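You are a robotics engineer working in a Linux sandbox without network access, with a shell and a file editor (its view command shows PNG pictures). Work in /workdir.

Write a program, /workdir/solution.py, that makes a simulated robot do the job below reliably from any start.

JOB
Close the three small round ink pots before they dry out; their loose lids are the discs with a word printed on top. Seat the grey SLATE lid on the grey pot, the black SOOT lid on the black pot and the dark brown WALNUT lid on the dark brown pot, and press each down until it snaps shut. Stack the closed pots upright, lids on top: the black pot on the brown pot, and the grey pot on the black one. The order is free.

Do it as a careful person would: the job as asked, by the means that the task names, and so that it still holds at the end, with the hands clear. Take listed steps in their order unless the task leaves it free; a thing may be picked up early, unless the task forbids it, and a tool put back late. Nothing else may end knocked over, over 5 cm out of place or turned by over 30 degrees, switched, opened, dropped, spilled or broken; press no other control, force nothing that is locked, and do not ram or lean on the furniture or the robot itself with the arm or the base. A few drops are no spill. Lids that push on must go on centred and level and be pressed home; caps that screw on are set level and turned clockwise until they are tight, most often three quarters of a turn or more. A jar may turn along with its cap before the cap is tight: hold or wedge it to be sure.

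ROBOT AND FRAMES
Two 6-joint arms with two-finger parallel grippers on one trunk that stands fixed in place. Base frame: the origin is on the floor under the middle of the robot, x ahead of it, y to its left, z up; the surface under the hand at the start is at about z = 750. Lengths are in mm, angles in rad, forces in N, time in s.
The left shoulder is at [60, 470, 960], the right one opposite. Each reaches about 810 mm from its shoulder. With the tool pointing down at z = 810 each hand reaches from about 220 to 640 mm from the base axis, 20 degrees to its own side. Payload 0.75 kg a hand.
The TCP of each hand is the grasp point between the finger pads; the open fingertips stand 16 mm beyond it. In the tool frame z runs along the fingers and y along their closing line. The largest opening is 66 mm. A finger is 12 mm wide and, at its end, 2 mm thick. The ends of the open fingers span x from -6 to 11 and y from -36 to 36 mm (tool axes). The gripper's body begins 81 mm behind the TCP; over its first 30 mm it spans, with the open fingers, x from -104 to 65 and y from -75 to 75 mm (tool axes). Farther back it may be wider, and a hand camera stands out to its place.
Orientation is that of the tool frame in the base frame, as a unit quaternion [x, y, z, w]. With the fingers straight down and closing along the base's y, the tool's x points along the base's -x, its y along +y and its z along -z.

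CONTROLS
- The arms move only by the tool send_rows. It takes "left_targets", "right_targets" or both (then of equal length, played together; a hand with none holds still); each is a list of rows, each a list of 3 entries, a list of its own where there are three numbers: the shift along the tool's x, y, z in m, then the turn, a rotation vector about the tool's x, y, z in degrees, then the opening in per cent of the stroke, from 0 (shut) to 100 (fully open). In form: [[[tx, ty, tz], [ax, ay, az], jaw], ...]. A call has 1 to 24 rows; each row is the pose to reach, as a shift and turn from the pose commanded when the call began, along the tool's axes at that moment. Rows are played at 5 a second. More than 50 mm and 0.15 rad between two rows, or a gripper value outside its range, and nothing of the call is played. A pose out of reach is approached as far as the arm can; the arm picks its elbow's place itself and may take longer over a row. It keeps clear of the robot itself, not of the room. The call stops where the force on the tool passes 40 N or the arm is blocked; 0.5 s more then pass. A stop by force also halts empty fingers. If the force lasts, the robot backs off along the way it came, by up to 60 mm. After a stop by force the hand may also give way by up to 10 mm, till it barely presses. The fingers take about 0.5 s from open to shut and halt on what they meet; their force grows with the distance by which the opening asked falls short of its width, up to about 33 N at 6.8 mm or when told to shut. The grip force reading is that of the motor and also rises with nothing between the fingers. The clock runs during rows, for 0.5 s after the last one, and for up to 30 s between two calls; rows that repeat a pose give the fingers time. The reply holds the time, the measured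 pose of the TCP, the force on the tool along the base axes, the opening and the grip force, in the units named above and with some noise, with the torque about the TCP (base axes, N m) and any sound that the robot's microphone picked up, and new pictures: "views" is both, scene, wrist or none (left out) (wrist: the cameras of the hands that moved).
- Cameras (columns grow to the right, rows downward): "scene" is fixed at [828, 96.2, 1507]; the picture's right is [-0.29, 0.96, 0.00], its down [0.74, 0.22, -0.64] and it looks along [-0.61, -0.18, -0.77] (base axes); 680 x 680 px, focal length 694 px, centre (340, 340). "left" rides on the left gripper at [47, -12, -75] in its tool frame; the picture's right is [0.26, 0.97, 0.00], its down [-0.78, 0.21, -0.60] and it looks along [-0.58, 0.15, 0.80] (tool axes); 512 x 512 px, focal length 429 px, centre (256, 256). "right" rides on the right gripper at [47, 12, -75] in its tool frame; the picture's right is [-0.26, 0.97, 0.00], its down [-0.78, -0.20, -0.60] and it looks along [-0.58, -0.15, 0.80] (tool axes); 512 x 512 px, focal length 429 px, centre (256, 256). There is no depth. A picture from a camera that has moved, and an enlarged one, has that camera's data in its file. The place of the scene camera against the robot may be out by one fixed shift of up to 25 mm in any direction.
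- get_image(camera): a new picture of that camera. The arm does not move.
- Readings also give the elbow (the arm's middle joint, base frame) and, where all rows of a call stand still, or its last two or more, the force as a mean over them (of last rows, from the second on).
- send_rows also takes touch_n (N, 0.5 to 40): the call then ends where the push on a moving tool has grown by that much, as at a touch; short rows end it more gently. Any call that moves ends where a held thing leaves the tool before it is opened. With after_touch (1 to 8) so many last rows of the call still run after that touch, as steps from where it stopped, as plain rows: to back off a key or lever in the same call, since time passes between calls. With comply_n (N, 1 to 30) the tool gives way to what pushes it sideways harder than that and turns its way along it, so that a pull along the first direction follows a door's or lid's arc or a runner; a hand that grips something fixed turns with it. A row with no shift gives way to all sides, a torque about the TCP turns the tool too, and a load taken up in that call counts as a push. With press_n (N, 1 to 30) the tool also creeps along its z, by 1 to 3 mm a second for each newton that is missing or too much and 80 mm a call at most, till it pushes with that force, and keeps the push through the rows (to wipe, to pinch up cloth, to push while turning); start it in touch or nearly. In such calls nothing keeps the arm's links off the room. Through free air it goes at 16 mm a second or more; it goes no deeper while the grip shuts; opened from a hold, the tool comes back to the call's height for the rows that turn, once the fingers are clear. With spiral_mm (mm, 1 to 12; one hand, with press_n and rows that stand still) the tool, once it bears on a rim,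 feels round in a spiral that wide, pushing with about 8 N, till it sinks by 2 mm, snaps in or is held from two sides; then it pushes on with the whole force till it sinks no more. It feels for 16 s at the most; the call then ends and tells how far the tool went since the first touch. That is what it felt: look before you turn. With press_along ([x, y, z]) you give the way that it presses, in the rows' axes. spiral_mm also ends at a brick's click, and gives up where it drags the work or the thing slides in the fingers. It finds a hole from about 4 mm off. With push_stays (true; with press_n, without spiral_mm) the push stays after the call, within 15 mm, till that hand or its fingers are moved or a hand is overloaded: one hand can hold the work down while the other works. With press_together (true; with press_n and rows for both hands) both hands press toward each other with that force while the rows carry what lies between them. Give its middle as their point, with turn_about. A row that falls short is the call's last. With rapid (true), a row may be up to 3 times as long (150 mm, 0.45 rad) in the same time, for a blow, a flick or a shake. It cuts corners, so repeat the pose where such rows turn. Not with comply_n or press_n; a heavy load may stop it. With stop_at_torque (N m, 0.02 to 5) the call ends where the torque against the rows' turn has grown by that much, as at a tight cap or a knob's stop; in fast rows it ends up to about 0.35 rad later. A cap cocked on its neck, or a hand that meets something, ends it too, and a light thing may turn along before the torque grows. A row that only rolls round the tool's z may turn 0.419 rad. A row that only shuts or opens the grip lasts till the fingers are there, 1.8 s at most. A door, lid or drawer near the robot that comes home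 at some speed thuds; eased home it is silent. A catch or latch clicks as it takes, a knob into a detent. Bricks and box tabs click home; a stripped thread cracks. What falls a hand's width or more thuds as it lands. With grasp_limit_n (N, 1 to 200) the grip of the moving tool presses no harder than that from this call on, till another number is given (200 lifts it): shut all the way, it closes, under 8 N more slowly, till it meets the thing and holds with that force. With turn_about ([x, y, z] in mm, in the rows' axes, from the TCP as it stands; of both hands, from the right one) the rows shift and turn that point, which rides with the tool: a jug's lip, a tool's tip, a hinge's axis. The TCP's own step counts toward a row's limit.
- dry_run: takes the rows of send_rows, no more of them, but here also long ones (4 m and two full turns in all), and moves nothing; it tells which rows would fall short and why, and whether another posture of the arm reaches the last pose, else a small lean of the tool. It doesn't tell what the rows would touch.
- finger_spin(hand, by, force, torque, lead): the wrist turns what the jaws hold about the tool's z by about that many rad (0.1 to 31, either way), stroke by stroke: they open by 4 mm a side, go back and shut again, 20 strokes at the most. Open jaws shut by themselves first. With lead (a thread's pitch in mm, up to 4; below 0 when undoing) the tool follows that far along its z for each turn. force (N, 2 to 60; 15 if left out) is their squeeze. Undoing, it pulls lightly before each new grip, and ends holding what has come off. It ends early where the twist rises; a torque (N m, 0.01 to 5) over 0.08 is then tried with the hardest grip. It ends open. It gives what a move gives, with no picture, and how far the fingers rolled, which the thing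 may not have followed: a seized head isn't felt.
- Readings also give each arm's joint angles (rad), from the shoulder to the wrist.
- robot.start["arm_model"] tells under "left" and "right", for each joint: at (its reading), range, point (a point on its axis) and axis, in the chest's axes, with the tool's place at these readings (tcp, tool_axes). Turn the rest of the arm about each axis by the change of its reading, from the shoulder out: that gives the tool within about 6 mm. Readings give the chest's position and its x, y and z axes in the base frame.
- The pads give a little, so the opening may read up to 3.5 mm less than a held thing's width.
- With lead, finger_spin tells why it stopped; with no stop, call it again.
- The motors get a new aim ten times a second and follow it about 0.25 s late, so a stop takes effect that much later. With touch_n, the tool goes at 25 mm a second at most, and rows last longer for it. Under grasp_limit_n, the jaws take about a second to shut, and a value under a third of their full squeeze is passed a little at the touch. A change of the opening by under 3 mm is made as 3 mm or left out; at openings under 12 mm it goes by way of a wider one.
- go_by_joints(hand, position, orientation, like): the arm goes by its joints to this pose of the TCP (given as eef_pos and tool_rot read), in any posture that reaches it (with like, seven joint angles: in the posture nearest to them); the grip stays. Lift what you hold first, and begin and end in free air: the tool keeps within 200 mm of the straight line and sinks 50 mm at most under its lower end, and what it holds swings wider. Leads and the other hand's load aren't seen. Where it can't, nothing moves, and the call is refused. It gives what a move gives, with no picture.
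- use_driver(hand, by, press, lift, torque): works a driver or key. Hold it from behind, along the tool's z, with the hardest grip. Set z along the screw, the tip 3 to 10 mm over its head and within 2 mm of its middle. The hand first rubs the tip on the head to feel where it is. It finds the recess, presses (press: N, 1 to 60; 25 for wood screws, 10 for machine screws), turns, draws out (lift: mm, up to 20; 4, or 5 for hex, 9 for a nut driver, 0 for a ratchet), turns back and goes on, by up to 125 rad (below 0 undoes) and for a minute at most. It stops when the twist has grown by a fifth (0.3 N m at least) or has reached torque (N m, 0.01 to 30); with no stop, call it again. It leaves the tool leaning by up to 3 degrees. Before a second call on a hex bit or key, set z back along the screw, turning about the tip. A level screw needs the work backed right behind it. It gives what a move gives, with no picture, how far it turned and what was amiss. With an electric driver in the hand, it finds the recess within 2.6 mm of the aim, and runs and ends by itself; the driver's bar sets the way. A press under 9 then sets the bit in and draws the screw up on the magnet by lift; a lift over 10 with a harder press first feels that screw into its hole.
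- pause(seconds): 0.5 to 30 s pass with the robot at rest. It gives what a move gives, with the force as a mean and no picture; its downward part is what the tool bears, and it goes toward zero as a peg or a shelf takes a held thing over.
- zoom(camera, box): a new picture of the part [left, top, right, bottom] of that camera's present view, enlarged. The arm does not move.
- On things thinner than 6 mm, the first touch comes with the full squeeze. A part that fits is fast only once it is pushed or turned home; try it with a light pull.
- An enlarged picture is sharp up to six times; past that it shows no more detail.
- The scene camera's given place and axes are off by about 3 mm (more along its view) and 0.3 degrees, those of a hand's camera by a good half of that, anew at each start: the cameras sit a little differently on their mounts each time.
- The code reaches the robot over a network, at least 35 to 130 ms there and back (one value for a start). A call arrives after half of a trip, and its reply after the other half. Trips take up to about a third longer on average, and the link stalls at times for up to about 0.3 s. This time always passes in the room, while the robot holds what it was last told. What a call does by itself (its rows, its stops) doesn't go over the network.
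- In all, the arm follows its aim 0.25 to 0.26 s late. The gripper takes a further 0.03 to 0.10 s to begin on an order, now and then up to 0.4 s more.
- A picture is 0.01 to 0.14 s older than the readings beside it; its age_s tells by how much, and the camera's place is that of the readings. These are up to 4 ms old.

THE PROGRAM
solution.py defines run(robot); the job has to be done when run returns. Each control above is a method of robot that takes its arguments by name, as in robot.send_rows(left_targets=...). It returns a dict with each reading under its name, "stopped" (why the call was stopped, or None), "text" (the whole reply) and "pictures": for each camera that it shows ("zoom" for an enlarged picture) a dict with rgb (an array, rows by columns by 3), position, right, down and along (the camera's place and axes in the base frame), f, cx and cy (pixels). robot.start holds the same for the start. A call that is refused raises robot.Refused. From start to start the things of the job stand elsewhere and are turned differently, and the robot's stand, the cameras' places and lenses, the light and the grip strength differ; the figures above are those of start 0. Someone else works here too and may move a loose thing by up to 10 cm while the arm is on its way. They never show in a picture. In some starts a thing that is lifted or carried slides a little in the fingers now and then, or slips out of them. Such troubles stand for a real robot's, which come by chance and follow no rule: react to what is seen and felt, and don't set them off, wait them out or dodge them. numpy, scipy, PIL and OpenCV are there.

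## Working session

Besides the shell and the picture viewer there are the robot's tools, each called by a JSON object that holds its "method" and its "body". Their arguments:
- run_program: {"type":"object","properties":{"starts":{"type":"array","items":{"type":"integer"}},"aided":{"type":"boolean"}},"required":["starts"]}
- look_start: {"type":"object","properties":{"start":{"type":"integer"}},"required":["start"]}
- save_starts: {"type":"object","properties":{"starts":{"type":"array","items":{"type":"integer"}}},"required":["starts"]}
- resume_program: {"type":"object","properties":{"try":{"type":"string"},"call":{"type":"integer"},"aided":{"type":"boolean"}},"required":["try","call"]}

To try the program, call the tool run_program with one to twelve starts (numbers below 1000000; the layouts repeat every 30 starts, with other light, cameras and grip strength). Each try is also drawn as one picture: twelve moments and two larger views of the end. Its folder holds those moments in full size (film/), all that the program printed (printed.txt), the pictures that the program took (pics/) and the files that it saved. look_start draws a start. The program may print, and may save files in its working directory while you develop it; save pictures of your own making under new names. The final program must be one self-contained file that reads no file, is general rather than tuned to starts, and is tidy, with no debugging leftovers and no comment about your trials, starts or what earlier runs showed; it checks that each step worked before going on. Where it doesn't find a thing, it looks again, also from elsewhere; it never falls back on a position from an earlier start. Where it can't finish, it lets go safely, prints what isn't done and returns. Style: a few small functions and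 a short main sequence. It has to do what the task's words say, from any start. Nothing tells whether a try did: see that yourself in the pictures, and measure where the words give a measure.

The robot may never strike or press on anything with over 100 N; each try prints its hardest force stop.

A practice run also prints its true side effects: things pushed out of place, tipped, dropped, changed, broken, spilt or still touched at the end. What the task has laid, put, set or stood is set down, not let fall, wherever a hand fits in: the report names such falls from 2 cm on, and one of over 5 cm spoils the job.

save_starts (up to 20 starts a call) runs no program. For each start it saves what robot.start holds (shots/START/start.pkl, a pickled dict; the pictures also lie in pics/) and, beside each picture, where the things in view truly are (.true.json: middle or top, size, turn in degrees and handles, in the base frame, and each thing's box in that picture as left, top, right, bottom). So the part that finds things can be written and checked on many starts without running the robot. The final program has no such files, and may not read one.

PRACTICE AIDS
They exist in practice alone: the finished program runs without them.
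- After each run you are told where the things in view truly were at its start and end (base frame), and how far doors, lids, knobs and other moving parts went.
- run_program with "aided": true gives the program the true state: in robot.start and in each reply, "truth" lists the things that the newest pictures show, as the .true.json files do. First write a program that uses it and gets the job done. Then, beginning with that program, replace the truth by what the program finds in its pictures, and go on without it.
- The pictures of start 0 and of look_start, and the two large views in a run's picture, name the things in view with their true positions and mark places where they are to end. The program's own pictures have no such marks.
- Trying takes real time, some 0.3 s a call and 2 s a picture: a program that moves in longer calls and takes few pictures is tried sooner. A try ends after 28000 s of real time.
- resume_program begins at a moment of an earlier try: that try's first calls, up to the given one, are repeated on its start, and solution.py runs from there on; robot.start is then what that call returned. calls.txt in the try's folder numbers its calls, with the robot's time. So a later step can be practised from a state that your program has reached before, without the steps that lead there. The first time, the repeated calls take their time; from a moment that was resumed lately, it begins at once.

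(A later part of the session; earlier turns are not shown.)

```bash
cd /workdir; cat dev/sol.py
```

```text
"""Closes three ink pots with their lids and stacks them, guided by the hands' cameras."""
import itertools
import re

import cv2
import numpy as np
from scipy.ndimage import maximum_filter, maximum_filter1d
from scipy.optimize import lsq_linear
from scipy.spatial.transform import Rotation

STEPS = [("walnut lid", "walnut pot"), ("soot lid", "soot pot"), ("slate lid", "slate pot"),
         ("soot lid", "walnut lid"), ("slate lid", "soot lid")]
ATTEMPTS = 24
POT_SIZE = {"walnut": (21.4, 15.6), "soot": (21.4, 18.0), "slate": (20.4, 14.0)}  # radius, height
WARMTH = {"walnut": 0.10, "soot": 0.03, "slate": -0.025}  # red minus blue, against the table
WORD_HEIGHT = {"walnut": 3.8, "soot": 6.5, "slate": 5.1}
WORD_LENGTH, LID_HEIGHT, LID_OVERLAP = 25.0, 7.0, 5.0

TABLE, CARRY, NEAR, FAR = 750.0, 32.0, 130.0, 330.0  # the table; heights over it to carry and to look from
LOOKOUTS = [("left", 450, 140), ("right", 450, -140), ("right", 520, -280), ("right", 400, 0), ("left", 540, 20),
            ("left", 500, 280), ("left", 340, 200), ("right", 340, -280), ("right", 560, -100)]

JOINTS = [0, 1, 3, 4, 5, 6]
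STIFFNESS = np.array([43, 265, 227, 10, 37, 10]) * 1e3  # N mm / rad
PLAY = np.array([[-2, -30, -5, -2, -6, -2], [2, 9, 9, 2, 2, 2]]) * 1e-3  # lag of each joint, either way
SAG = np.array([0, -6, 0, 0, 0, 0]) * 1e-5  # its change for each mm of reach past 500
DOWNWARD = np.array([[-1, 0, 0, -1, -1, -1], [1, 1, 1, 1, 0, 1]])  # bounds on the joints' steps in a descent
WRIST, REACH, JAW = 200.0, 575.0, 56.0
TIP = np.array([3.0, 0.0, 16.0])
FINGER_EDGES = np.array([[(7, 0, 15.9), (-1, 0, 16.2)], [(-2.2, 0, 13), (-4.65, 0, -15)], [(8.05, 4, 14), (9.9, 13, 0)],
                         [(7, 0, 16), (-1, 0, 16)], [(-2.57, 0, 13), (-8.48, 0, -15)], [(8.05, 4, 14), (10.2, 13, 0)]])
FINGER = np.array([(8, 0, 16), (8, 3, 16), (-2.3, 0, 16), (-13, 0, -40), (-13, 30, -40), (16, 36, -38), (22, 0, -40)])
PALM = np.array([(65, y, -81) for y in range(-75, 76, 25)])

UP = np.array([0.0, 0.0, 1.0])
RNG = np.random.default_rng(0)


class Trouble(Exception):
    """A step went wrong in a way that a new attempt may mend."""


# Geometry

def unit(v):
    return v / np.linalg.norm(v, axis=-1, keepdims=True)


def apart(a, b):
    return np.linalg.norm((np.asarray(a) - b)[..., :2], axis=-1)


def turn(vector):
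    return Rotation.from_rotvec(vector).as_matrix()


def rotvec(rot):
    return Rotation.from_matrix(rot).as_rotvec()


def tool_frame(yaw, lean):
    return turn([0, 0, yaw]) @ turn([0, -lean, 0]) @ np.diag([-1.0, 1.0, -1.0])


def between(a, b, mm, rad):
    """Evenly spaced poses after a up to b."""
    twist = rotvec(b[1] @ a[1].T)
    count = int(max(np.linalg.norm(b[0] - a[0]) / mm, np.linalg.norm(twist) / rad)) + 1
    return [(a[0] + t * (b[0] - a[0]), turn(t * twist) @ a[1]) for t in np.arange(1, count + 1) / count]


def profile_of(pile):
    """Radius and height of each corner of the uppermost pot and lid of a pile, from the bottom up."""
    rows, z = [], 0.0
    for colour, kind in map(str.split, pile):
        r, h = POT_SIZE[colour]
        if kind == "pot":
            rows = [(r - .4, z), (r, z + 1)]
            z += h
            rows += [(r - a, z - b) for a, b in ((0, 6.2), (.8, 5.1), (2.25, 4.2), (2.25, 1.6), (3.1, .6), (3.9, 0))]
        else:
            rows, z = rows[:-4], max(z - LID_OVERLAP, 0)
            rows += [(r + a, z + b) for a, b in ((.55, 0), (.75, 1), (.75, 5), (.65, 6), (.3, LID_HEIGHT))]
            z += LID_HEIGHT
    return np.array(rows)


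def rings(profile, base, up):
    across = unit(np.cross([0, 1, 0], up))
    angle = np.linspace(0, 2 * np.pi, 72, endpoint=False)
    out = np.outer(np.cos(angle), across) + np.outer(np.sin(angle), np.cross(up, across))
    return base + profile[:, 0, None, None] * out + profile[:, 1, None, None] * up, out


# Seeing

class View:
    """A picture with its camera's place; 'tones' holds its brightness and two hues, 'free' what is not hidden."""

    def __init__(self, picture, eye, axes):
        self.eye, self.axes = eye, axes
        self.f, self.centre = picture["f"], np.array([picture["cx"], picture["cy"]]) - 0.5
        rgb = picture["rgb"].astype(np.float32)
        r, g, b = np.moveaxis(rgb / (np.median(rgb[::4, ::4], axis=(0, 1)) + 5), 2, 0)
        self.tones = cv2.GaussianBlur(np.dstack([(r + g + b) / 3, 2 * (r - g), 2 * (b - g)]), (0, 0), 1.0)
        self.free = np.zeros(g.shape, np.uint8)
        self.free[4:-4, 4:-4] = 1

    def pixels(self, points):
        local = (points - self.eye) @ self.axes
        return self.centre + self.f * local[..., :2] / np.maximum(local[..., 2:], 1)

    def scale(self, point):
        return self.f / max((point - self.eye) @ self.axes[:, 2], 30)

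    def hide(self, points):
        hull = cv2.convexHull(np.clip(self.pixels(points), -9e3, 9e3).astype(np.int32))
        cv2.fillConvexPoly(self.free, hull, 0)
        cv2.polylines(self.free, [hull], True, 0, int(1.5 * self.scale(points[0])) + 1)


def sample(image, pixels):
    pixels = pixels.astype(np.float32)
    return cv2.remap(image, pixels[..., 0], pixels[..., 1], cv2.INTER_LINEAR)


def visible_edges(profile, base, up, eye):
    """Points on the corners of a turned body that the eye sees, their tangents and their weights."""
    points, out = rings(profile, base, up)
    ray = eye - points
    side = np.diff(np.vstack([[0, profile[0, 1]], profile, [0, profile[-1, 1]]]), axis=0)
    normal = side[:, 1, None, None] * out - side[:, 0, None, None] * up
    below, above = (ray * normal[:-1]).sum(-1) > 0, (ray * normal[1:]).sum(-1) > 0
    reach = (profile[:, 1, None, None] - profile[:, 1, None]) / (ray @ up)
    hit = points + reach[..., None] * ray - base - profile[:, 1, None, None, None] * up
    through = np.linalg.norm(hit, axis=-1) < profile[:, 0, None, None] - 0.02
    seen = (below | above) & ~(through & (reach > 0)).any(0)
    outline = (below != above) & ~(through & (reach < 0)).any(0)
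    bend = np.abs(np.diff(np.arctan2(side[:, 1], side[:, 0])))[:, None]
    seen &= outline | ((bend > 0.3) & (profile[:, 1:] > profile[0, 1] + 2))
    return points[seen], np.broadcast_to(np.cross(up, out), points.shape)[seen], np.where(outline, 1, 0.4)[seen]


def edge_scan(view, points, tangents, width):
    """Edge strength across each point's edge, where that is in view, and how shifting the point moves it."""
    at = view.pixels(points)
    along = unit(view.pixels(points + 0.1 * tangents) - at)
    across = along[:, ::-1] * [1, -1]
    lines = at[:, None] + np.arange(-width - 1, width + 1.1, 0.5)[:, None] * across[:, None]
    tones = np.mean([sample(view.tones, lines + k * along[:, None]) for k in (-4, -2, 0, 2, 4)], axis=0)
    strength = np.linalg.norm(tones[:, 4:] - tones[:, :-4], axis=2)
    free = -maximum_filter1d(-sample(view.free, lines).astype(int), 9, axis=1)[:, 2:-2]
    noise = np.median(strength[free > 0]) if free.any() else 0
    moves = np.stack([((view.pixels(points + 0.01 * e) - at) * across).sum(1) / 0.01 for e in np.eye(3)], 1)
    return np.maximum(strength - noise, 0), free, moves


def align(view, edges, width, jacobian, precision, pull, tries):
    """The small motion that lays a model's edges on the picture's, and how well they fit then (0 to 1)."""
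    points, tangents, weight = edges
    strength, free, moves = edge_scan(view, points, tangents, width)
    J = jacobian(points, moves)
    peak = (strength == maximum_filter1d(strength, 7, axis=1)) * free * strength / (strength + 0.04)
    peak[:, [0, -1]] = 0
    row, col = np.nonzero(peak > 0.1)
    if len(row) < 20:
        return np.zeros(len(pull)), 0.0
    a, b, c = (strength[row, col + k] for k in (-1, 0, 1))
    offset = (col + 0.5 * (a - c) / np.minimum(a - 2 * b + c, -1e-6)) / 2 - width
    worth = peak[row, col] * weight[row]
    steps = np.arange(peak.shape[1]) / 2 - width
    table = np.zeros_like(peak)
    np.maximum.at(table, row, worth[:, None] * np.exp(-0.5 * ((steps - offset[:, None]) / 1.2) ** 2))

    def merit(x):
        cols = np.clip(np.rint((x @ J.T + width) * 2).astype(int), 0, len(steps) - 1)
        return table[np.arange(len(J)), cols].sum(1) - 0.5 * np.einsum("ni,ij,nj->n", x - pull, precision, x - pull)

    def polish(x):
        for spread in (1.5, 1.0, 1.0, 0.8):
            w = worth * np.exp(-0.5 * ((offset - J[row] @ x) / spread) ** 2)
            x = np.linalg.solve(J[row].T @ (J[row] * w[:, None]) + precision, J[row].T @ (w * offset) + precision @ pull)
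        return x

    seeds = np.zeros((1, len(pull)))
    if tries:
        draw = RNG.choice(len(row), (tries, len(pull)), p=worth ** 3 / (worth ** 3).sum())
        Jd = J[row[draw]]
        rhs = np.einsum("nki,nk->ni", Jd, offset[draw]) + precision @ pull
        drawn = np.linalg.solve(np.einsum("nki,nkj->nij", Jd, Jd) + precision, rhs[..., None])[..., 0]
        seeds = np.vstack([seeds, pull, drawn[np.argsort(-merit(drawn))[:12]]])
    fits = np.array([polish(x) for x in seeds])
    merits = merit(fits)
    return fits[merits.argmax()], merits.max() / max(weight @ free[:, len(steps) // 2], 15)


def fit_body(view, profile, base, up, spread, tilt_spread):
    """Place, axis and goodness of fit of a turned body; the spreads say how far base and up may be off."""
    precision = np.diag(1 / np.r_[np.broadcast_to(spread, 3), tilt_spread, tilt_spread] ** 2)
    base0, up0 = base, up
    for reach, tries in ((5, 3000), (2, 1500), (0.7, 0), (0.7, 0)):
        x, score = align(view, visible_edges(profile, base, up, view.eye), int(reach * view.scale(base)) + 3,
                         lambda points, moves: np.c_[moves, np.cross(points - base, moves)[:, :2]],
                         precision, np.r_[base0 - base, np.cross(up, up0)[:2]], tries)
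        base, up = base + x[:3], turn(np.r_[x[3:], 0]) @ up
    return base, up, score


def round_spots(view, middle, span, height, radius=21.5, grid=1.5):
    """Votes and places of upright cylinders that may stand within span of middle, best first."""
    pad = int(radius / grid) + 2
    steps = grid * np.arange(-pad - int(span / grid), pad + int(span / grid) + 1)
    X, Y = np.meshgrid(middle[0] + steps, middle[1] + steps, indexing="ij")
    tones = cv2.GaussianBlur(view.tones, (0, 0), max(0.1, 0.6 * grid * view.scale(middle) - 1))
    slopes = []
    for z in (middle[2], middle[2] + height):
        pixels = view.pixels(np.dstack([X, Y, np.full_like(X, z)]))
        free = cv2.erode(sample(view.free, pixels), np.ones((3, 3)))[..., None]
        gx, gy = (cv2.Sobel(sample(tones, pixels), -1, 1 - k, k, scale=0.125) * free for k in (1, 0))
        slopes.append(((gx * gx - gy * gy).sum(2), 2 * (gx * gy).sum(2)))
    X, Y, votes = X[pad:-pad, pad:-pad], Y[pad:-pad, pad:-pad], 0
    for angle in np.linspace(0, 2 * np.pi, 36, endpoint=False):
        c, s = np.cos(angle), np.sin(angle)
        i, j = pad + round(radius * c / grid), pad + round(radius * s / grid)
        part = np.s_[i:i - 2 * pad, j:j - 2 * pad]
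        foot, top = (np.sqrt(np.maximum(a[part] * (c * c - s * s) + b[part] * 2 * c * s, 0)) for a, b in slopes)
        edge = np.where((view.eye[0] - X) * c + (view.eye[1] - Y) * s > 0, foot, top)
        votes = votes + edge / (edge + 0.04) / 36
    peaks = np.argwhere((votes == maximum_filter(votes, int(30 / grid))) & (votes >= min(0.3, votes.max())))
    return sorted(((votes[i, j], np.array([X[i, j], Y[i, j], middle[2]])) for i, j in peaks), key=lambda p: -p[0])


def find_body(view, profile, near, tilt_spread):
    """Fits a turned body that stands within 20 mm of near."""
    height = profile[profile[:, 0] > profile[0, 0], 1].max() + 1
    return fit_body(view, profile, round_spots(view, near, 20, height)[0][1], UP, 10, tilt_spread)


def read_word(view, centre, up):
    """The colour whose name is most like the print on a disc, and how like it is (up to 1)."""
    x, y = np.meshgrid(np.arange(-14, 14.1, 0.4), np.arange(-4.4, 4.5, 0.4))
    out = rings(np.zeros((1, 2)), centre, up)[1][[0, 18]]
    spun = (x - 1j * y).ravel() * np.exp(1j * np.radians(np.arange(0, 360, 2)))[:, None]
    grey = cv2.GaussianBlur(view.tones[..., 0], (0, 0), 0.15 * view.scale(centre))
    seen = sample(grey, view.pixels(centre + np.dstack([spun.real, spun.imag]) @ out))
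    seen = seen - seen.mean(1, keepdims=True)
    seen = seen / (np.linalg.norm(seen, axis=1, keepdims=True) + 0.1)
    likeness = {}
    for colour, height in WORD_HEIGHT.items():
        word = cv2.putText(np.zeros((300, 900), np.uint8), colour.upper(), (150, 200), cv2.FONT_HERSHEY_COMPLEX, 4, 255, 11)
        left, top, w, h = cv2.boundingRect(word)
        sx, sy = w / WORD_LENGTH, h / height
        word = cv2.GaussianBlur(word.astype(np.float32), (0, 0), 0.3 * sx, sigmaY=0.3 * sy)
        prints = np.array([sample(word, np.dstack([left + w / 2 + (x + dx) * sx, top + h / 2 + (y + dy) * sy])).ravel()
                           for dx, dy in itertools.product(np.arange(-1.2, 1.3, 0.4), repeat=2)])
        likeness[colour] = (seen @ unit(prints - prints.mean(1, keepdims=True)).T).max()
    return max(likeness.items(), key=lambda item: item[1])


def warmth(view, profile, base, up):
    """Red minus blue on the top and the neck of an open pot."""
    points, out = rings(np.vstack([profile[-1] * [0.6, 1], profile[-4:-2].mean(0)]), base, up)
    tones = np.median(sample(view.tones, view.pixels(points[:, out @ (view.eye - base) > 0])), axis=1)
    return np.mean(tones[:, 1] - tones[:, 2]) / 2


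def identify(view, near, piles, tilt_spread):
    """Which of the piles stands at near: its merit, parts, place and axis; None if it is none of them."""
    matches = []
    for pile in piles:
        profile, (colour, kind) = profile_of(pile), pile[-1].split()
        base, up, score = find_body(view, profile, near, tilt_spread)
        word, likeness = read_word(view, base + profile[-1, 1] * up, up)
        if kind == "lid" and word == colour and likeness > 0.55 and score > 0.35:
            matches.append((score + likeness, pile, base, up))
        elif kind == "pot" and likeness < 0.5:
            merit = score - abs(warmth(view, profile, base, up) - WARMTH[colour])
            if merit > 0.38:
                matches.append((merit, pile, base, up))
    return max(matches, key=lambda match: match[0], default=None)


# Moving

class Hand:
    """One arm. Its soft joints trail their command, and 'skew' is how its tool lies askew of the readings."""

    def __init__(self, robot, side):
        self.robot, self.side, self.sign = robot, side, 1 if side == "left" else -1
        model, chest = robot.start["arm_model"][side], np.array(robot.start["chest position"])
        self.q0 = np.array(model["at"])[JOINTS]
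        self.pivots, self.axes = np.array(model["point"])[JOINTS] + chest, unit(np.array(model["axis"])[JOINTS])
        self.home = np.array(model["tcp"]) + chest, turn(rotvec(np.transpose(model["tool_axes"])))
        self.shoulder = np.r_[self.pivots[0, :2], self.pivots[1, 2]]
        self.skew, self.skew_spread = np.eye(3), 0.06
< truncated lines 297-468 >
...self.skew_spread)
        if score < 0.36:
            raise Trouble("it is not where it was")
        return self.level(up)(base)

    def holds(self):
        return self.opening > 2 * self.load[0][0, 0] - 7

    def check_load(self):
        """Sees how the held thing sits in the fingers; returns the view with that thing masked."""
        if not self.holds():
            raise Trouble("nothing is in the fingers")
        profile, base, up = self.load
        view = self.close_up(self.load_place() - 3 * UP, 42)
        base, up, score = fit_body(view, profile, self.load_place(), self.rot @ up, 4, 0.1)
        if score < 0.4:
            raise Trouble("it has slid in the fingers")
        self.load = profile, (base - self.pos) @ self.rot, up @ self.rot
        view.hide(rings(profile, base, up)[0].reshape(-1, 3))
        return view

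    def load_pose(self, base, rot):
        """The pose near rot that holds the load level with its foot at base."""
        rot = turn(np.cross(rot @ self.load[2], UP)) @ rot
        return base - rot @ self.load[1], rot

    def load_place(self):
        return self.pos + self.rot @ self.load[1]

    def release(self):
        self.load = None
        self.grip(JAW)
        self.move((self.pos + 35 * UP, self.rot), pace=12)


def grasp_pose(base, profile, rot):
    """The pose with the fingertips just above the lower edge of a pile's lid."""
    sine = -rot[2, 0]
    height = max(profile[-1, 1] - LID_HEIGHT - 3, 1) + (5 - 3 * sine) * sine
    return base + height * UP - rot @ (TIP + [3 * sine, 0, 0]), rot


# The job

class Desk:
    """What stands where. A pile is a list of parts from the bottom up and goes by the name of its top part."""

    def __init__(self, robot):
        self.hands = {side: Hand(robot, side) for side in ("left", "right")}
        self.piles = {f"{colour} {kind}": [f"{colour} {kind}"] for colour in POT_SIZE for kind in ("lid", "pot")}
        self.places, self.others, self.ground, self.taken = {}, [], [], None

    def profile(self, name):
        return profile_of(self.piles[name])

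    def use(self, side):
        self.hands["left" if side == "right" else "right"].park()
        return self.hands[side]

    def nearest(self, name):
        return self.use(min(self.hands, key=lambda side: apart(self.hands[side].shoulder, self.places[name])))

    def scan(self, hand, point, height):
        """Looks at the table round a point and notes all that it can name there."""
        hand.overlook(np.r_[point[:2], TABLE], height)
        view, span = hand.look(), 110 if height == NEAR else 300
        tallest = max(self.profile(name)[-1, 1] for name in self.piles)
        spots = [spot for h in {10, tallest - 2} for spot in round_spots(view, np.r_[point[:2], TABLE], span, h)]
        self.others = [other for other in self.others if apart(other, point) > 60]
        tried, found = [], {}
        for votes, at in sorted(spots, key=lambda spot: -spot[0]):
            if votes > 0.58 and len(tried) < 10 and all(apart(at, other) > 32 for other in tried):
                tried.append(at)
                match = identify(hand.close_up(at + tallest / 2 * UP, 42), at, self.piles.values(), hand.skew_spread)
                if match is None:
                    self.others += [at] * bool(votes > 0.7)
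                elif match[0] > found.get(match[1][-1], (0,))[0]:
                    found[match[1][-1]] = match
        if found:
            correct = hand.level(unit(np.median([match[3] for match in found.values()], axis=0)))
            self.places.update({name: correct(match[2]) for name, match in found.items()})

    def find(self, *names):
        for side, x, y in LOOKOUTS:
            if not all(name in self.places for name in names):
                self.scan(self.use(side), np.array([x, y, TABLE]), FAR)
        for name in names:
            if name not in self.places:
                raise Trouble(f"the {name} is nowhere to be seen")

    def inspect(self, hand, name):
        """Makes sure from close by that a pile is about where it was, and whole."""
        old, pile = self.places.pop(name), self.piles[name]
        self.scan(hand, old, NEAR)
        sunk = self.places[name][2] < TABLE - 6 if name in self.places else len(pile) > 2
        if sunk and len(pile) > 1:
            cut = -2 if len(pile) > 2 else -1
            self.piles.update({name: pile[cut:], pile[cut - 1]: pile[:cut]})
            self.places.update({name: old, pile[cut - 1]: old})
            raise Trouble(f"the {name} has come off")
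        if name not in self.places or apart(self.places[name], old) > 45:
            self.scan(hand, old, FAR)
            raise Trouble(f"the {name} is not where it was")
        self.ground.append(self.places[name])

    def obstacles(self, *but):
        piles = [(*place[:2], TABLE + self.profile(name)[-1, 1]) for name, place in self.places.items() if name not in but]
        return np.array(piles + [(*other[:2], TABLE + 20) for other in self.others] + [(0, 0, 0)])

    def posture(self, hand, profile, bases, obstacles):
        """The cost of the best way to hold a pile at all these places with one lean, and the tool's frames."""
        edge = np.linspace(FINGER[[1, 2]], FINGER[[5, 4]], 8).reshape(-1, 3) + [0, JAW / 2, 0]
        hull, plans = np.vstack([edge, edge * [1, -1, 1], PALM]), []

        def rate(base, lean, swing):
            pos, rot = grasp_pose(base, profile, tool_frame(hand.bearing(base) + swing, lean))
            points = (pos + hull @ rot.T)[:, None]
            gap = np.maximum(apart(points, obstacles) - 22, points[..., 2] - obstacles[:, 2]).min()
            stretch = hand.stretch(pos, rot)
            wrist_bend = 0.65 + 0.002 * (stretch - 445) - lean
            return (max(stretch - REACH, 0) / 5) ** 2 + (max(12 - gap, 0) / 5) ** 2 + (max(0.3 - wrist_bend, 0) / 0.15) ** 2 \
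                + 0.5 * swing ** 2, rot

        for lean in np.arange(0, 0.8, 0.04):
            best = [min((rate(base, lean, swing) for swing in np.arange(-1.4, 1.41, 0.175)), key=lambda r: r[0])
                    for base in bases]
            plans.append(((lean / 0.3) ** 2 + sum(cost for cost, _ in best), [rot for _, rot in best]))
        return min(plans, key=lambda plan: plan[0])

    def free_spot(self, name, cost):
        """A place between those where things have stood that is well clear of all other things."""
        corners = self.ground + list(self.places.values())
        spots = np.vstack([np.linspace(a, b, 9) for a, b in itertools.combinations_with_replacement(corners, 2)])
        room = apart(spots[:, None], self.obstacles(name)).min(1)
        return np.r_[spots[np.argmin(cost(spots) + 8 * np.maximum(80 - room, 0)), :2], TABLE]

    def hover(self, hand, name, rot):
        """Takes the open fingers over a pile and measures its place from there."""
        profile = self.profile(name)
        pos, rot = grasp_pose(self.places[name], profile, rot)
        hand.travel(pos + hand.slope(pos, 30), rot)
        self.places[name] = hand.sight(profile, self.places[name], rough=True)

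    def pick(self, hand, name, rot):
        profile = self.profile(name)
        hand.jaw = JAW / 0.66
        self.hover(hand, name, rot)
        base = self.places[name]
        for gap in (14, 8, 3, 0, 0):
            hand.lower(grasp_pose(base, profile, rot)[0] + hand.slope(base, gap), rot)
            base = hand.sight(profile, base)
            if hand.pos[2] < grasp_pose(base, profile, rot)[0][2] + 0.7:
                break
        hand.load = profile, (base - hand.pos) @ hand.rot * [1, 0, 1], UP @ hand.rot
        self.taken = hand, name, base
        hand.grip(0)
        hand.move((hand.pos + max(TABLE + CARRY - base[2], 12) * UP, rot), pace=10)
        hand.check_load()

    def carry(self, hand, name, goal, rot):
        """Carries the load in short legs, low over the table and higher only where a pile is in the way."""
        obstacles = self.obstacles(name)
        for place, facing in between((hand.load_place(), hand.rot), (goal, rot), 40, 0.4)[:-1]:
            over = obstacles[:, 2] + 11 - np.maximum(apart(obstacles, place) - 90, 0)
            hand.move(hand.load_pose(np.r_[place[:2], max(TABLE + CARRY, over.max())], facing), pace=14)
            if not hand.holds():
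                raise Trouble("nothing is in the fingers")
        hand.move(hand.load_pose(goal, rot), pace=10)

    def set_down(self, hand, name, spot):
        rot = self.posture(hand, self.profile(name), [spot], self.obstacles(name))[1][0]
        spot = np.r_[spot[:2], min(self.taken[2][2], TABLE + 2)]
        self.carry(hand, name, spot + CARRY * UP, rot)
        for gap in (20, 10, 4, -0.5):
            hand.lower(*hand.load_pose(spot + gap * UP, rot), free=gap > 0)
            if hand.load_place()[2] > spot[2] + gap + 7:
                self.others.append(spot)
                raise Trouble("something stands in the way")
        self.places[name] = hand.load_place()
        hand.release()

    def sight_under(self, hand, name, target, rot):
        """Carries the load to where the target's near side shows under it; tells whether the target is there."""
        profile, base, ahead = self.profile(target), self.places[target], -unit(rot[:, 0] * [1, 1, 0])
        for shift in (10, 17):
            self.carry(hand, name, base + (profile[-1, 1] + 17) * UP + shift * ahead, rot)
            seen, _, score = fit_body(hand.check_load(), profile, base, UP, (1.5, 1.5, 0.7), 0.005)
            if score > 0.33:
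                self.places[target] = seen
                return True
        return False

    def lower_onto(self, hand, top, depth, rot):
        """Centres the load just over a point and lowers it to a depth below that point."""
        for gap in (12, 7, 3, 2, 1):
            hand.lower(*hand.load_pose(top + hand.slope(top, gap), rot))
            hand.check_load()
            if gap < 4 and apart(hand.load_place(), top) < 1:
                break
        if apart(hand.load_place(), top) > 3:
            raise Trouble("it is not centred")
        hand.lower(*hand.load_pose(top - depth * UP, rot), free=False)

    def join(self, name, target):
        self.piles[name] = self.piles.pop(target) + self.piles[name]
        self.places[name] = self.places.pop(target)

    def pull_test(self, hand, lid, pot, rot):
        """Lifts a lid that was not heard to snap: it is shut if its pot comes along."""
        hand.move((hand.pos + 18 * UP, hand.rot), pace=5, free=False)
        if self.sight_under(hand, lid, pot, rot):
            raise Trouble(f"the {lid} did not snap")
        self.join(lid, pot)
        profile, (_, base, up) = self.profile(lid), hand.load
        hand.load = profile, base - (profile[-1, 1] - LID_HEIGHT) * up, up
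        self.set_down(hand, lid, self.places[lid])

    def put_on(self, hand, name, target, rot):
        """Sets the load on the target; a lid is pressed shut, and so is one that is heard to come loose."""
        if not self.sight_under(hand, name, target, rot):
            raise Trouble(f"the {target} is not where it was")
        hand.shut = stacking = target.endswith("lid")
        self.lower_onto(hand, self.places[target] + self.profile(target)[-1, 1] * UP, 0.5 if stacking else 3, rot)
        self.places[target] = np.r_[hand.load_place()[:2], self.places[target][2]]
        try:
            if not (stacking and hand.shut):
                hand.press_shut()
        except Trouble:
            if stacking:
                raise
            return self.pull_test(hand, name, target, rot)
        self.join(name, target)
        hand.release()
        self.places[name] = hand.sight(self.profile(name), self.places[name], rough=True)

    def move_aside(self, hand, name, cost):
        """Moves a pile to the free spot of least cost."""
        self.scan(hand, self.free_spot(name, cost), NEAR)
        self.inspect(hand, name)
        spot = self.free_spot(name, cost)
        self.pick(hand, name, self.posture(hand, self.profile(name), [self.places[name], spot], self.obstacles(name))[1][0])
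        self.set_down(hand, name, spot)

    def transfer(self, name, target):
        """Puts a pile on the target, or on a spot that both hands reach where one hand alone cannot do it."""
        self.find(name, target)

        def plan(hand):
            goal = self.places[target] + self.profile(target)[-1, 1] * UP
            return self.posture(hand, self.profile(name), [self.places[name], goal], self.obstacles(name, target))

        def reach(spots):
            return np.max([apart(spots, hand.shoulder) for hand in self.hands.values()], axis=0)

        cost, side = min((plan(hand)[0], side) for side, hand in self.hands.items())
        if cost > 4 and reach(self.places[name]) > reach(self.free_spot(name, reach)) + 20:
            return self.move_aside(self.nearest(name), name, reach)
        hand = self.use(side)
        self.inspect(hand, name)
        if self.places[name][2] > TABLE + 7:
            return self.move_aside(hand, name, lambda spots: apart(spots, self.places[name]))
        self.inspect(hand, target)
        frames = plan(hand)[1]
        self.hover(hand, target, frames[1])
        skew = hand.skew
        self.pick(hand, name, frames[0])
        hand.skew = skew
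        self.put_on(hand, name, target, frames[1])

    def free_hands(self):
        """Puts back what a hand still holds after a step that failed, or notes where it was lost."""
        if self.taken and self.taken[0].load:
            hand, name, origin = self.taken
            self.places[name] = hand.load_place()
            if not hand.holds():
                return hand.release()
            hand.move((hand.pos + np.clip(TABLE + CARRY - hand.load_place()[2], 10, 30) * UP, hand.rot), pace=8, free=False)
            self.set_down(hand, name, self.free_spot(name, lambda spots: apart(spots, origin)))

    def steps_left(self):
        return [(name, target) for name, target in STEPS if target in self.piles]

    def work(self):
        """Does the next step; returns True once there is none and the finished stack has been seen."""
        self.free_hands()
        if self.steps_left():
            self.transfer(*self.steps_left()[0])
            return False
        self.find("slate lid")
        self.inspect(self.nearest("slate lid"), "slate lid")
        return True


def attempt(robot, action):
    try:
        return action()
    except (Trouble, robot.Refused) as trouble:
        print("Trouble:", trouble)


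def run(robot):
    desk = Desk(robot)
    done = any(attempt(robot, desk.work) for _ in range(ATTEMPTS))
    for action in [desk.free_hands] * 3 + [hand.park for hand in desk.hands.values()]:
        attempt(robot, action)
    for name, target in desk.steps_left():
        print(f"Not done: the {name} is not on the {target}.")
    print("The pots are closed and stacked." if done else "The finished stack was not seen.")
```

```bash
cd /workdir; cat dev/wrap.py; cat dev/su.py; ls runs/021_start28 | head -50
```

```text
"""Development wrapper: logs what sol.py does."""
import numpy as np, cv2, pickle, functools, traceback, time
import sol
np.set_printoptions(precision=1, suppress=True, linewidth=220)
LOG=[]; IMS=[]; DATA=[]; ST={'truth':{},'clock':0,'pic':None,'calls':0,'ctx':[]}
def fmt(x):
    if isinstance(x,(float,np.floating)): return '%.2f'%x
    return str(x)
def note(*a): LOG.append('%6.1f #%d '%(ST['clock'],ST['calls'])+' '.join(map(fmt,a)))
def T(name):
    c,k=name.split(); t=ST['truth'].get(c+' ink pot'+(' lid' if k=='lid' else ''))
    return t and (t['centre'][:2],t['foot_top_z'],t['tilt'])
def draw(v,items,label,size=200):
    rgb=v.rgb.astype(float); im=(255*(rgb/max(120,np.percentile(rgb,99))).clip(0,1)**.6).astype(np.uint8).copy()
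    cs,_=cv2.findContours(v.free.copy(),cv2.RETR_LIST,cv2.CHAIN_APPROX_SIMPLE); cv2.drawContours(im,cs,-1,(0,120,255),1)
    for prof,b,u in items:
        P,_,w=sol.visible_edges(prof,b,u,v.eye)
        for q,ww in zip(v.pixels(P),w): cv2.circle(im,tuple(np.rint(np.clip(q,-2000,2000)*8).astype(int)),12,(0,255,0) if ww==1 else (255,0,255),-1,cv2.LINE_AA,3)
    cv2.putText(im,label,(6,500),0,1,(255,255,0),2)
    return im
class Proxy:
    def __init__(s,r): s.r=r; s.start=r.start; s.Refused=r.Refused
    def __getattr__(s,k):
        f=getattr(s.r,k)
        def g(**kw):
            out=f(**kw); ST['calls']+=1; ST['clock']=out.get('clock',ST['clock'])
            for t in out.get('truth',[]):
                o=ST['truth'].get(t['name']); ST['truth'][t['name']]=t
                held=any(c in ST['ctx'] for c in('pick','put_on','set_down'))
                if o and 'ink pot' in t['name'] and np.linalg.norm(np.subtract(t['centre'][:2],o['centre'][:2]))>8 and not(held and t['name'].split()[0]==ST['names'][0].split()[0]): note('MOVED',t['name'],o['centre'],t['centre'])
            if k not in('zoom','get_image'):
                ex=[l for l in out['text'].split('\n') if not l.startswith(('left','right','chest','clock','stops so'))]
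                if ex or out['stopped']: note('TEXT',ex,out['stopped'])
            return out
        return g
def patch(o,n,after=None,before=None):
    f=getattr(o,n)
    @functools.wraps(f)
    def g(*a,**k):
        if before: before(*a,**k)
        ST['ctx'].append(n)
        try: r=f(*a,**k)
        except sol.Trouble as e:
            if not hasattr(e,'logged'): e.logged=1; note('TROUBLE in',n,':',e)
            raise
        finally: ST['ctx'].pop()
        if after: after(r,*a,**k)
        return r
    setattr(o,n,g)
def keep(s,picture,*a): s.rgb=picture['rgb']; s.picture=picture; s.call=ST['calls']
patch(sol.View,'__init__',before=keep)
def on_fit(r,v,prof,b,u,*a):
    if 'identify' in ST['ctx']: return
    note('   fit',ST['ctx'][-1] if ST['ctx'] else '','h%.0f'%prof[-1,1],r[0],'d',r[0]-b,'tilt',np.degrees(r[1][:2]),'score',r[2])
    save(v,[(prof,r[0],r[1])],'%s %.2f'%(ST['ctx'][-1][:7],r[2]),dict(kind=ST['ctx'][-1],prof=prof,b0=b,u0=u,fit=r))
def save(v,items,label,d):
    cv2.imwrite('f%03d_%s.jpg'%(v.call,d['kind'][:5]),draw(v,items,'#%d '%v.call+label)[:,:,::-1])
    DATA.append(dict(d,call=v.call,pic={k:(cv2.imencode('.png',x)[1] if k=='rgb' else x) for k,x in v.picture.items()},eye=v.eye,axes=v.axes,free=cv2.imencode('.png',v.free)[1]))
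patch(sol,'fit_body',on_fit)
def on_id(r,v,near,piles,*a):
    note('   id',near,*(['none'] if r is None else [r[1],r[2],np.degrees(r[3][:2]),'merit',r[0],T(r[1][-1])]))
    save(v,[] if r is None else [(sol.profile_of(r[1]),r[2],r[3])],'none' if r is None else '%s %.2f'%(r[1][-1],r[0]),dict(kind='id',near=near,piles=[list(p) for p in piles],match=r,args=a))
patch(sol,'identify',on_id)
H,D=sol.Hand,sol.Desk
patch(H,'move',lambda r,h,*g,**k:note('  move',h.side,g[-1][0],'err',h.pos-g[-1][0],'q5 %.2f'%h.q[4],'F',np.array(h.reply[h.side+'_ft_force']).round(),'open',h.opening,*[T(n) for n in ST.get('names',[]) if 'put_on' in ST['ctx']]))
patch(D,'transfer',before=lambda d,*a:ST.update(names=a))
patch(H,'lower',lambda r,h,p,R,**k:note('  lower',h.side,p,'err',h.pos-p,'rot',np.degrees(sol.rotvec(h.rot@R.T)),'F',np.array(h.reply[h.side+'_ft_force']).round(),*[T(n) for n in ST.get('names',[]) if 'put_on' in ST['ctx']]))
patch(H,'press_shut')
patch(H,'send',lambda r,h,*a,**k:note('  press',h.load_place(),'F',np.array(h.reply[h.side+'_ft_force']).round(),*[T(n) for n in ST.get('names',[])]) if ST['ctx'][-1:]==['press_shut'] else 0)
patch(H,'grip',lambda r,h,w:note('  grip',w,h.opening,h.reply[h.side+'_finger_force']))
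patch(H,'check_load',lambda r,h:note('   load',h.load[1],np.degrees(h.load[2][:2]),'open',h.opening))
patch(D,'posture',lambda r,d,h,p,b,o:note(' posture',h.side,'cost',r[0],'lean',np.degrees(np.arcsin(-r[1][0][2,0])),'swing',np.degrees([np.arctan2(-R[1,0],-R[0,0])-h.bearing(x) for R,x in zip(r[1],b)]).round(),'rho',np.array([sol.apart(x,h.shoulder) for x in b]).round()))
for n in('scan','inspect','hover','pick','carry','set_down','sight_under','put_on','transfer','find','move_aside','free_hands','pull_test'):
    if hasattr(D,n): patch(D,n,before=lambda d,*a,n=n,**k:note('='*(n=='transfer')*5+n.upper(),*[getattr(x,'side',x) for x in a if np.ndim(x)<2 and not callable(x)]))
patch(H,'sight')
JL=[]
_send=H.send
def send(h,path,settle=2):
    q0,c0=h.q,h.inverse(*h.command,h.q)
    try: _send(h,path,settle)
    finally: JL.append(dict(side=h.side,ctx=list(ST['ctx']),call=ST['calls'],q0=q0,c0=c0,path=np.array(path),lead=h.lead.copy(),q=h.q,J=h.forward(h.q)[2],play=h.play.copy(),F=h.reply[h.side+'_ft_force']))
H.send=send
def main(robot):
    t0=time.process_time()
    try: sol.run(Proxy(robot))
    finally:
        note('END cpu',time.process_time()-t0)
        open('log.txt','w').write('\n'.join(LOG)+'\n'); pickle.dump(DATA,open('data.pkl','wb')); pickle.dump(JL,open('joints.pkl','wb'))
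import sys,re,glob,numpy as np
for d in sorted(glob.glob('runs/%s_*'%sys.argv[1]),key=lambda d:int(d.split('start')[1])):
    try: L=open(d+'/log.txt').read().split('\n')
    except FileNotFoundError: print(d,'no log'); continue
    snaps=[]; n=0
    for l in L:
        if 'PUT_ON' in l: n=0
        if 'heard: snap' in l: snaps.append(n+1)
        if '  press' in l: n+=1
    F=max(np.linalg.norm(np.array(m.split(),float)) for m in re.findall(r'F \[([^\]]*)\]','\n'.join(L)))
    print('==',d[5:],L[-2].strip(),'snaps',snaps,'maxF %.0f'%F,'|',open(d+'/printed.txt').read().strip().split('\n')[-1][:80])
    for l in [l for l in L if any(k in l for k in("TROUBLE","MOVED","PULL")) or ('TEXT' in l and "['heard: snap'] None" not in l)][:10]: print('  ',l[:170])
calls.txt
data.pkl
f004_id.jpg
f005_id.jpg
f009_id.jpg
f012_id.jpg
f013_id.jpg
f015_sight.jpg
f017_sight.jpg
f019_sight.jpg
f021_sight.jpg
f023_sight.jpg
f026_check.jpg
f031_check.jpg
f031_sight.jpg
f033_check.jpg
f035_check.jpg
f037_check.jpg
f039_check.jpg
f041_check.jpg
f043_check.jpg
f047_sight.jpg
f051_id.jpg
f055_id.jpg
f056_id.jpg
f057_id.jpg
f058_id.jpg
f059_id.jpg
f060_id.jpg
f061_id.jpg
f064_id.jpg
f065_id.jpg
f068_id.jpg
f069_id.jpg
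f070_id.jpg
f072_sight.jpg
f074_sight.jpg
f076_sight.jpg
f078_sight.jpg
f080_sight.jpg
f082_sight.jpg
f085_check.jpg
f089_check.jpg
f089_sight.jpg
f091_check.jpg
f093_check.jpg
f095_check.jpg
f097_check.jpg
f099_check.jpg
f103_sight.jpg
```

```bash
cd /workdir; sed -n 285,475p dev/sol.py
```

```text
class Hand:
    """One arm. Its soft joints trail their command, and 'skew' is how its tool lies askew of the readings."""

    def __init__(self, robot, side):
        self.robot, self.side, self.sign = robot, side, 1 if side == "left" else -1
        model, chest = robot.start["arm_model"][side], np.array(robot.start["chest position"])
        self.q0 = np.array(model["at"])[JOINTS]
        self.pivots, self.axes = np.array(model["point"])[JOINTS] + chest, unit(np.array(model["axis"])[JOINTS])
        self.home = np.array(model["tcp"]) + chest, turn(rotvec(np.transpose(model["tool_axes"])))
        self.shoulder = np.r_[self.pivots[0, :2], self.pivots[1, 2]]
        self.skew, self.skew_spread = np.eye(3), 0.06
        self.play, self.lead, self.way = PLAY.copy(), np.zeros(6), np.zeros(6)
        self.jaw, self.load, self.shut = 100.0, None, False
        self.read(robot.start)
        self.command = self.pos, self.read_rot
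        self.eye = np.array([47.2, -12.4 * self.sign, -75.2])
        self.optics = turn([0, 0, -0.2591 * self.sign]) @ np.array([[0, -.8026, -.5965], [1, 0, 0], [0, -.5965, .8026]])
        self.find_camera(robot.start["pictures"][side])

    @property
    def rot(self):
        return self.read_rot @ self.skew

    def forward(self, q):
        rot, shift, axes, pivots = np.eye(3), np.zeros(3), [], []
        for axis, pivot, step in zip(self.axes, self.pivots, turn(self.axes * (q - self.q0)[:, None])):
            axes.append(rot @ axis)
            pivots.append(rot @ pivot + shift)
            shift, rot = shift + rot @ (pivot - step @ pivot), rot @ step
        pos = rot @ self.home[0] + shift
        return pos, rot @ self.home[1], np.c_[np.cross(axes, pos - np.array(pivots)), axes].T

    def inverse(self, pos, rot, q):
        weights = np.array([1, 1, 1, 200, 200, 200])
        for _ in range(40):
            at, facing, J = self.forward(q)
            miss, J = weights * np.r_[pos - at, rotvec(rot @ facing.T)], weights[:, None] * J
            if np.abs(miss).max() < 0.01:
                break
            step = np.linalg.solve(J.T @ J + 10 * np.eye(6), J.T @ miss)
            q = q + step / max(1, np.abs(step).max() / 0.3)
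        return q

    def bearing(self, point):
        return np.arctan2(*(point - self.shoulder)[1::-1])

    def stretch(self, pos, rot):
        return np.linalg.norm(pos - WRIST * rot[:, 2] - self.shoulder)

    def read(self, reply):
        self.reply, self.opening = reply, reply[self.side + "_opening"]
        self.pos = np.array(reply[self.side + "_eef_pos"])
        self.read_rot = Rotation.from_quat(reply[self.side + "_tool_rot"]).as_matrix()
        self.q = self.inverse(self.pos, self.read_rot, np.array(reply[self.side + "_joint angles"])[JOINTS])

    def send(self, joint_path, settle=2):
        poses = [self.command]
        for q in joint_path:
            poses += between(poses[-1], self.forward(q)[:2], 48, 0.145)
        poses = poses[1:] + poses[-1:] * settle
        for first in range(0, len(poses), 24):
            (at, facing), part = self.command, poses[first:first + 24]
            rows = [[((p - at) @ facing / 1000).tolist(), np.degrees(rotvec(facing.T @ r)).tolist(), self.jaw]
                    for p, r in part]
            self.read(self.robot.send_rows(**{self.side + "_targets": rows}))
            self.command = part[-1]
            for sound in re.findall(r"\b(snap|pop)\b", self.reply["text"]):
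                self.shut = sound == "snap"
            if self.reply["stopped"]:
                self.command, self.lead, self.way = (self.pos, self.read_rot), np.zeros(6), np.zeros(6)
                raise Trouble(self.reply["stopped"])

    def follow(self, joint_path, free):
        """Leads each joint along the path by its lag, which it learns on moves through free air."""
        q, commands = self.q, []
        for new in joint_path:
            way, q = np.where(np.abs(new - q) > 8e-4, np.sign(new - q), self.way), new
            self.lead = np.where(way == self.way, self.lead, np.where(way > 0, self.play[1], self.play[0]))
            self.way = way
            commands.append(q + self.lead + SAG * (apart(self.forward(q)[0], self.shoulder) - 500))
        self.send(commands)
        if free:
            self.lead = self.lead + q - self.q
            learnt = self.play + 0.35 * (self.lead - self.play) * (self.way == [[-1], [1]])
            self.play = np.clip(learnt, PLAY - 0.015, PLAY + 0.015)

    def move(self, *goals, pace=30, free=True):
        path = [self.q]
        for start, goal in zip([(self.pos, self.rot), *goals], goals):
            for pos, rot in between(start, goal, pace, 0.12):
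                path.append(self.inverse(pos, rot @ self.skew.T, path[-1]))
        self.follow(path[1:], free)

    def lower(self, pos, rot, free=True):
        """A short, exact step down: none of the big joints turns back, so their lag stays as it is."""
        weights = np.array([1, 1, 1, 60, 60, 60])
        miss = weights * np.r_[pos - self.pos, rotvec(rot @ self.rot.T)]
        step = lsq_linear(weights[:, None] * self.forward(self.q)[2], miss, DOWNWARD, method="bvls").x
        self.follow([self.q + step / 2, self.q + step], free)

    def slope(self, goal, gap):
        """The way to the point, gap above a goal, from which the goal is best approached."""
        return gap * UP + np.clip(0.6 * (gap - 3), 0, 8) * unit((goal - self.shoulder) * [1, 1, 0])

    def travel(self, pos, rot):
        """Takes the empty hand to a pose, well above all that stands on the table."""
        high = TABLE + 110
        self.move((np.r_[self.pos[:2], max(self.pos[2], high)], self.rot), (np.r_[pos[:2], max(pos[2], high)], rot),
                  (pos, rot), pace=45)

    def park(self):
        place = np.array([300, 430 * self.sign, TABLE + 230])
        if apart(self.pos, place) > 30:
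            self.travel(place, tool_frame(0, 0))

    def grip(self, width):
        self.jaw = float(np.clip(width / 0.66, 0, 100))
        self.send([], settle=4)

    def press_shut(self):
        """Pushes the lid straight down, harder each time, until it is heard to snap."""
        rest, give = self.inverse(*self.command, self.q), -self.forward(self.q)[2][2] / STIFFNESS
        for newtons in (12, 18, 26):
            self.check_load()
            if (self.rot @ self.load[2])[2] < np.cos(0.17):
                raise Trouble("the lid sits askew")
            self.send([rest + share * newtons * give for share in (0.3, 0.6, 0.8, 1, 1, 1, 1, 1, 1, 1, 0.5, 0)])
            if self.shut:
                return
        raise Trouble("no snap was heard")

    def find_camera(self, picture):
        """Puts the camera where it has to be for the open fingertips to look as they do."""
        ends = FINGER_EDGES + [0, self.opening / 2, 0]
        ends[:, :, 1] *= np.repeat([-self.sign, self.sign], 3)[:, None]
        points = np.linspace(ends[:, 0], ends[:, 1], 10).reshape(-1, 3)
        edges, eye = (points, np.tile(unit(ends[:, 1] - ends[:, 0]), (10, 1)), np.ones(60)), self.eye
        for width, tries in ((25, 1500), (4, 0), (4, 0)):
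            shift, score = align(View(picture, eye, self.optics), edges, width, lambda _, moves: moves,
                                 np.eye(3) / 9, np.zeros(3), tries)
            eye = eye - shift
        if score > 0.5:
            self.eye = eye

    def view(self, picture):
        view = View(picture, self.pos + self.rot @ self.eye, self.rot @ self.optics)
        for side in (-1, 1):
            view.hide(self.pos + ((FINGER + [0, self.opening / 2, 0]) * [1, side, 1]) @ self.rot.T)
        return view

    def look(self):
        return self.view(self.robot.get_image(camera=self.side)["pictures"][self.side])

    def close_up(self, point, radius=36):
        local = ((point - self.pos) @ self.rot - self.eye) @ self.optics
        half = np.clip(429 * radius * np.linalg.norm(local) / local[2] ** 2, 43, 256)
        middle = np.clip(256 + 429 * local[:2] / local[2], half, 512 - half)
        box = np.rint(np.r_[middle - half, middle + half]).astype(int).tolist()
        return self.view(self.robot.zoom(camera=self.side, box=box)["pictures"]["zoom"])

    def overlook(self, point, height):
        """Goes to where the point shows midway between the fingertips."""
        for lean in np.arange(0, 0.8, 0.02):
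            rot = tool_frame(self.bearing(point) if height == NEAR else -0.26 * self.sign, lean)
            ray = rot @ (TIP - self.eye)
            pos = point + ray * height / ray[2] - rot @ TIP
            if self.stretch(pos, rot) < REACH:
                break
        self.travel(pos, rot)

    def level(self, up):
        """Learns the tool's skew from the axis of an upright thing; returns what that does to places just seen."""
        fix, pos = turn(np.cross(up, UP)), self.pos
        self.skew, self.skew_spread = self.read_rot.T @ fix @ self.rot, 0.02
        return lambda point: pos + fix @ (point - pos)

    def sight(self, profile, base, rough=False):
        """The exact place of a thing that should stand at base."""
        view = self.close_up(base + profile[-1, 1] / 2 * UP, 36 + 10 * rough)
        if rough:
            base, up, score = find_body(view, profile, base, self.skew_spread)
        else:
            base, up, score = fit_body(view, profile, base, UP, 3, self.skew_spread)
        if score < 0.36:
            raise Trouble("it is not where it was")
        return self.level(up)(base)

    def holds(self):
        return self.opening > 2 * self.load[0][0, 0] - 7

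    def check_load(self):
```

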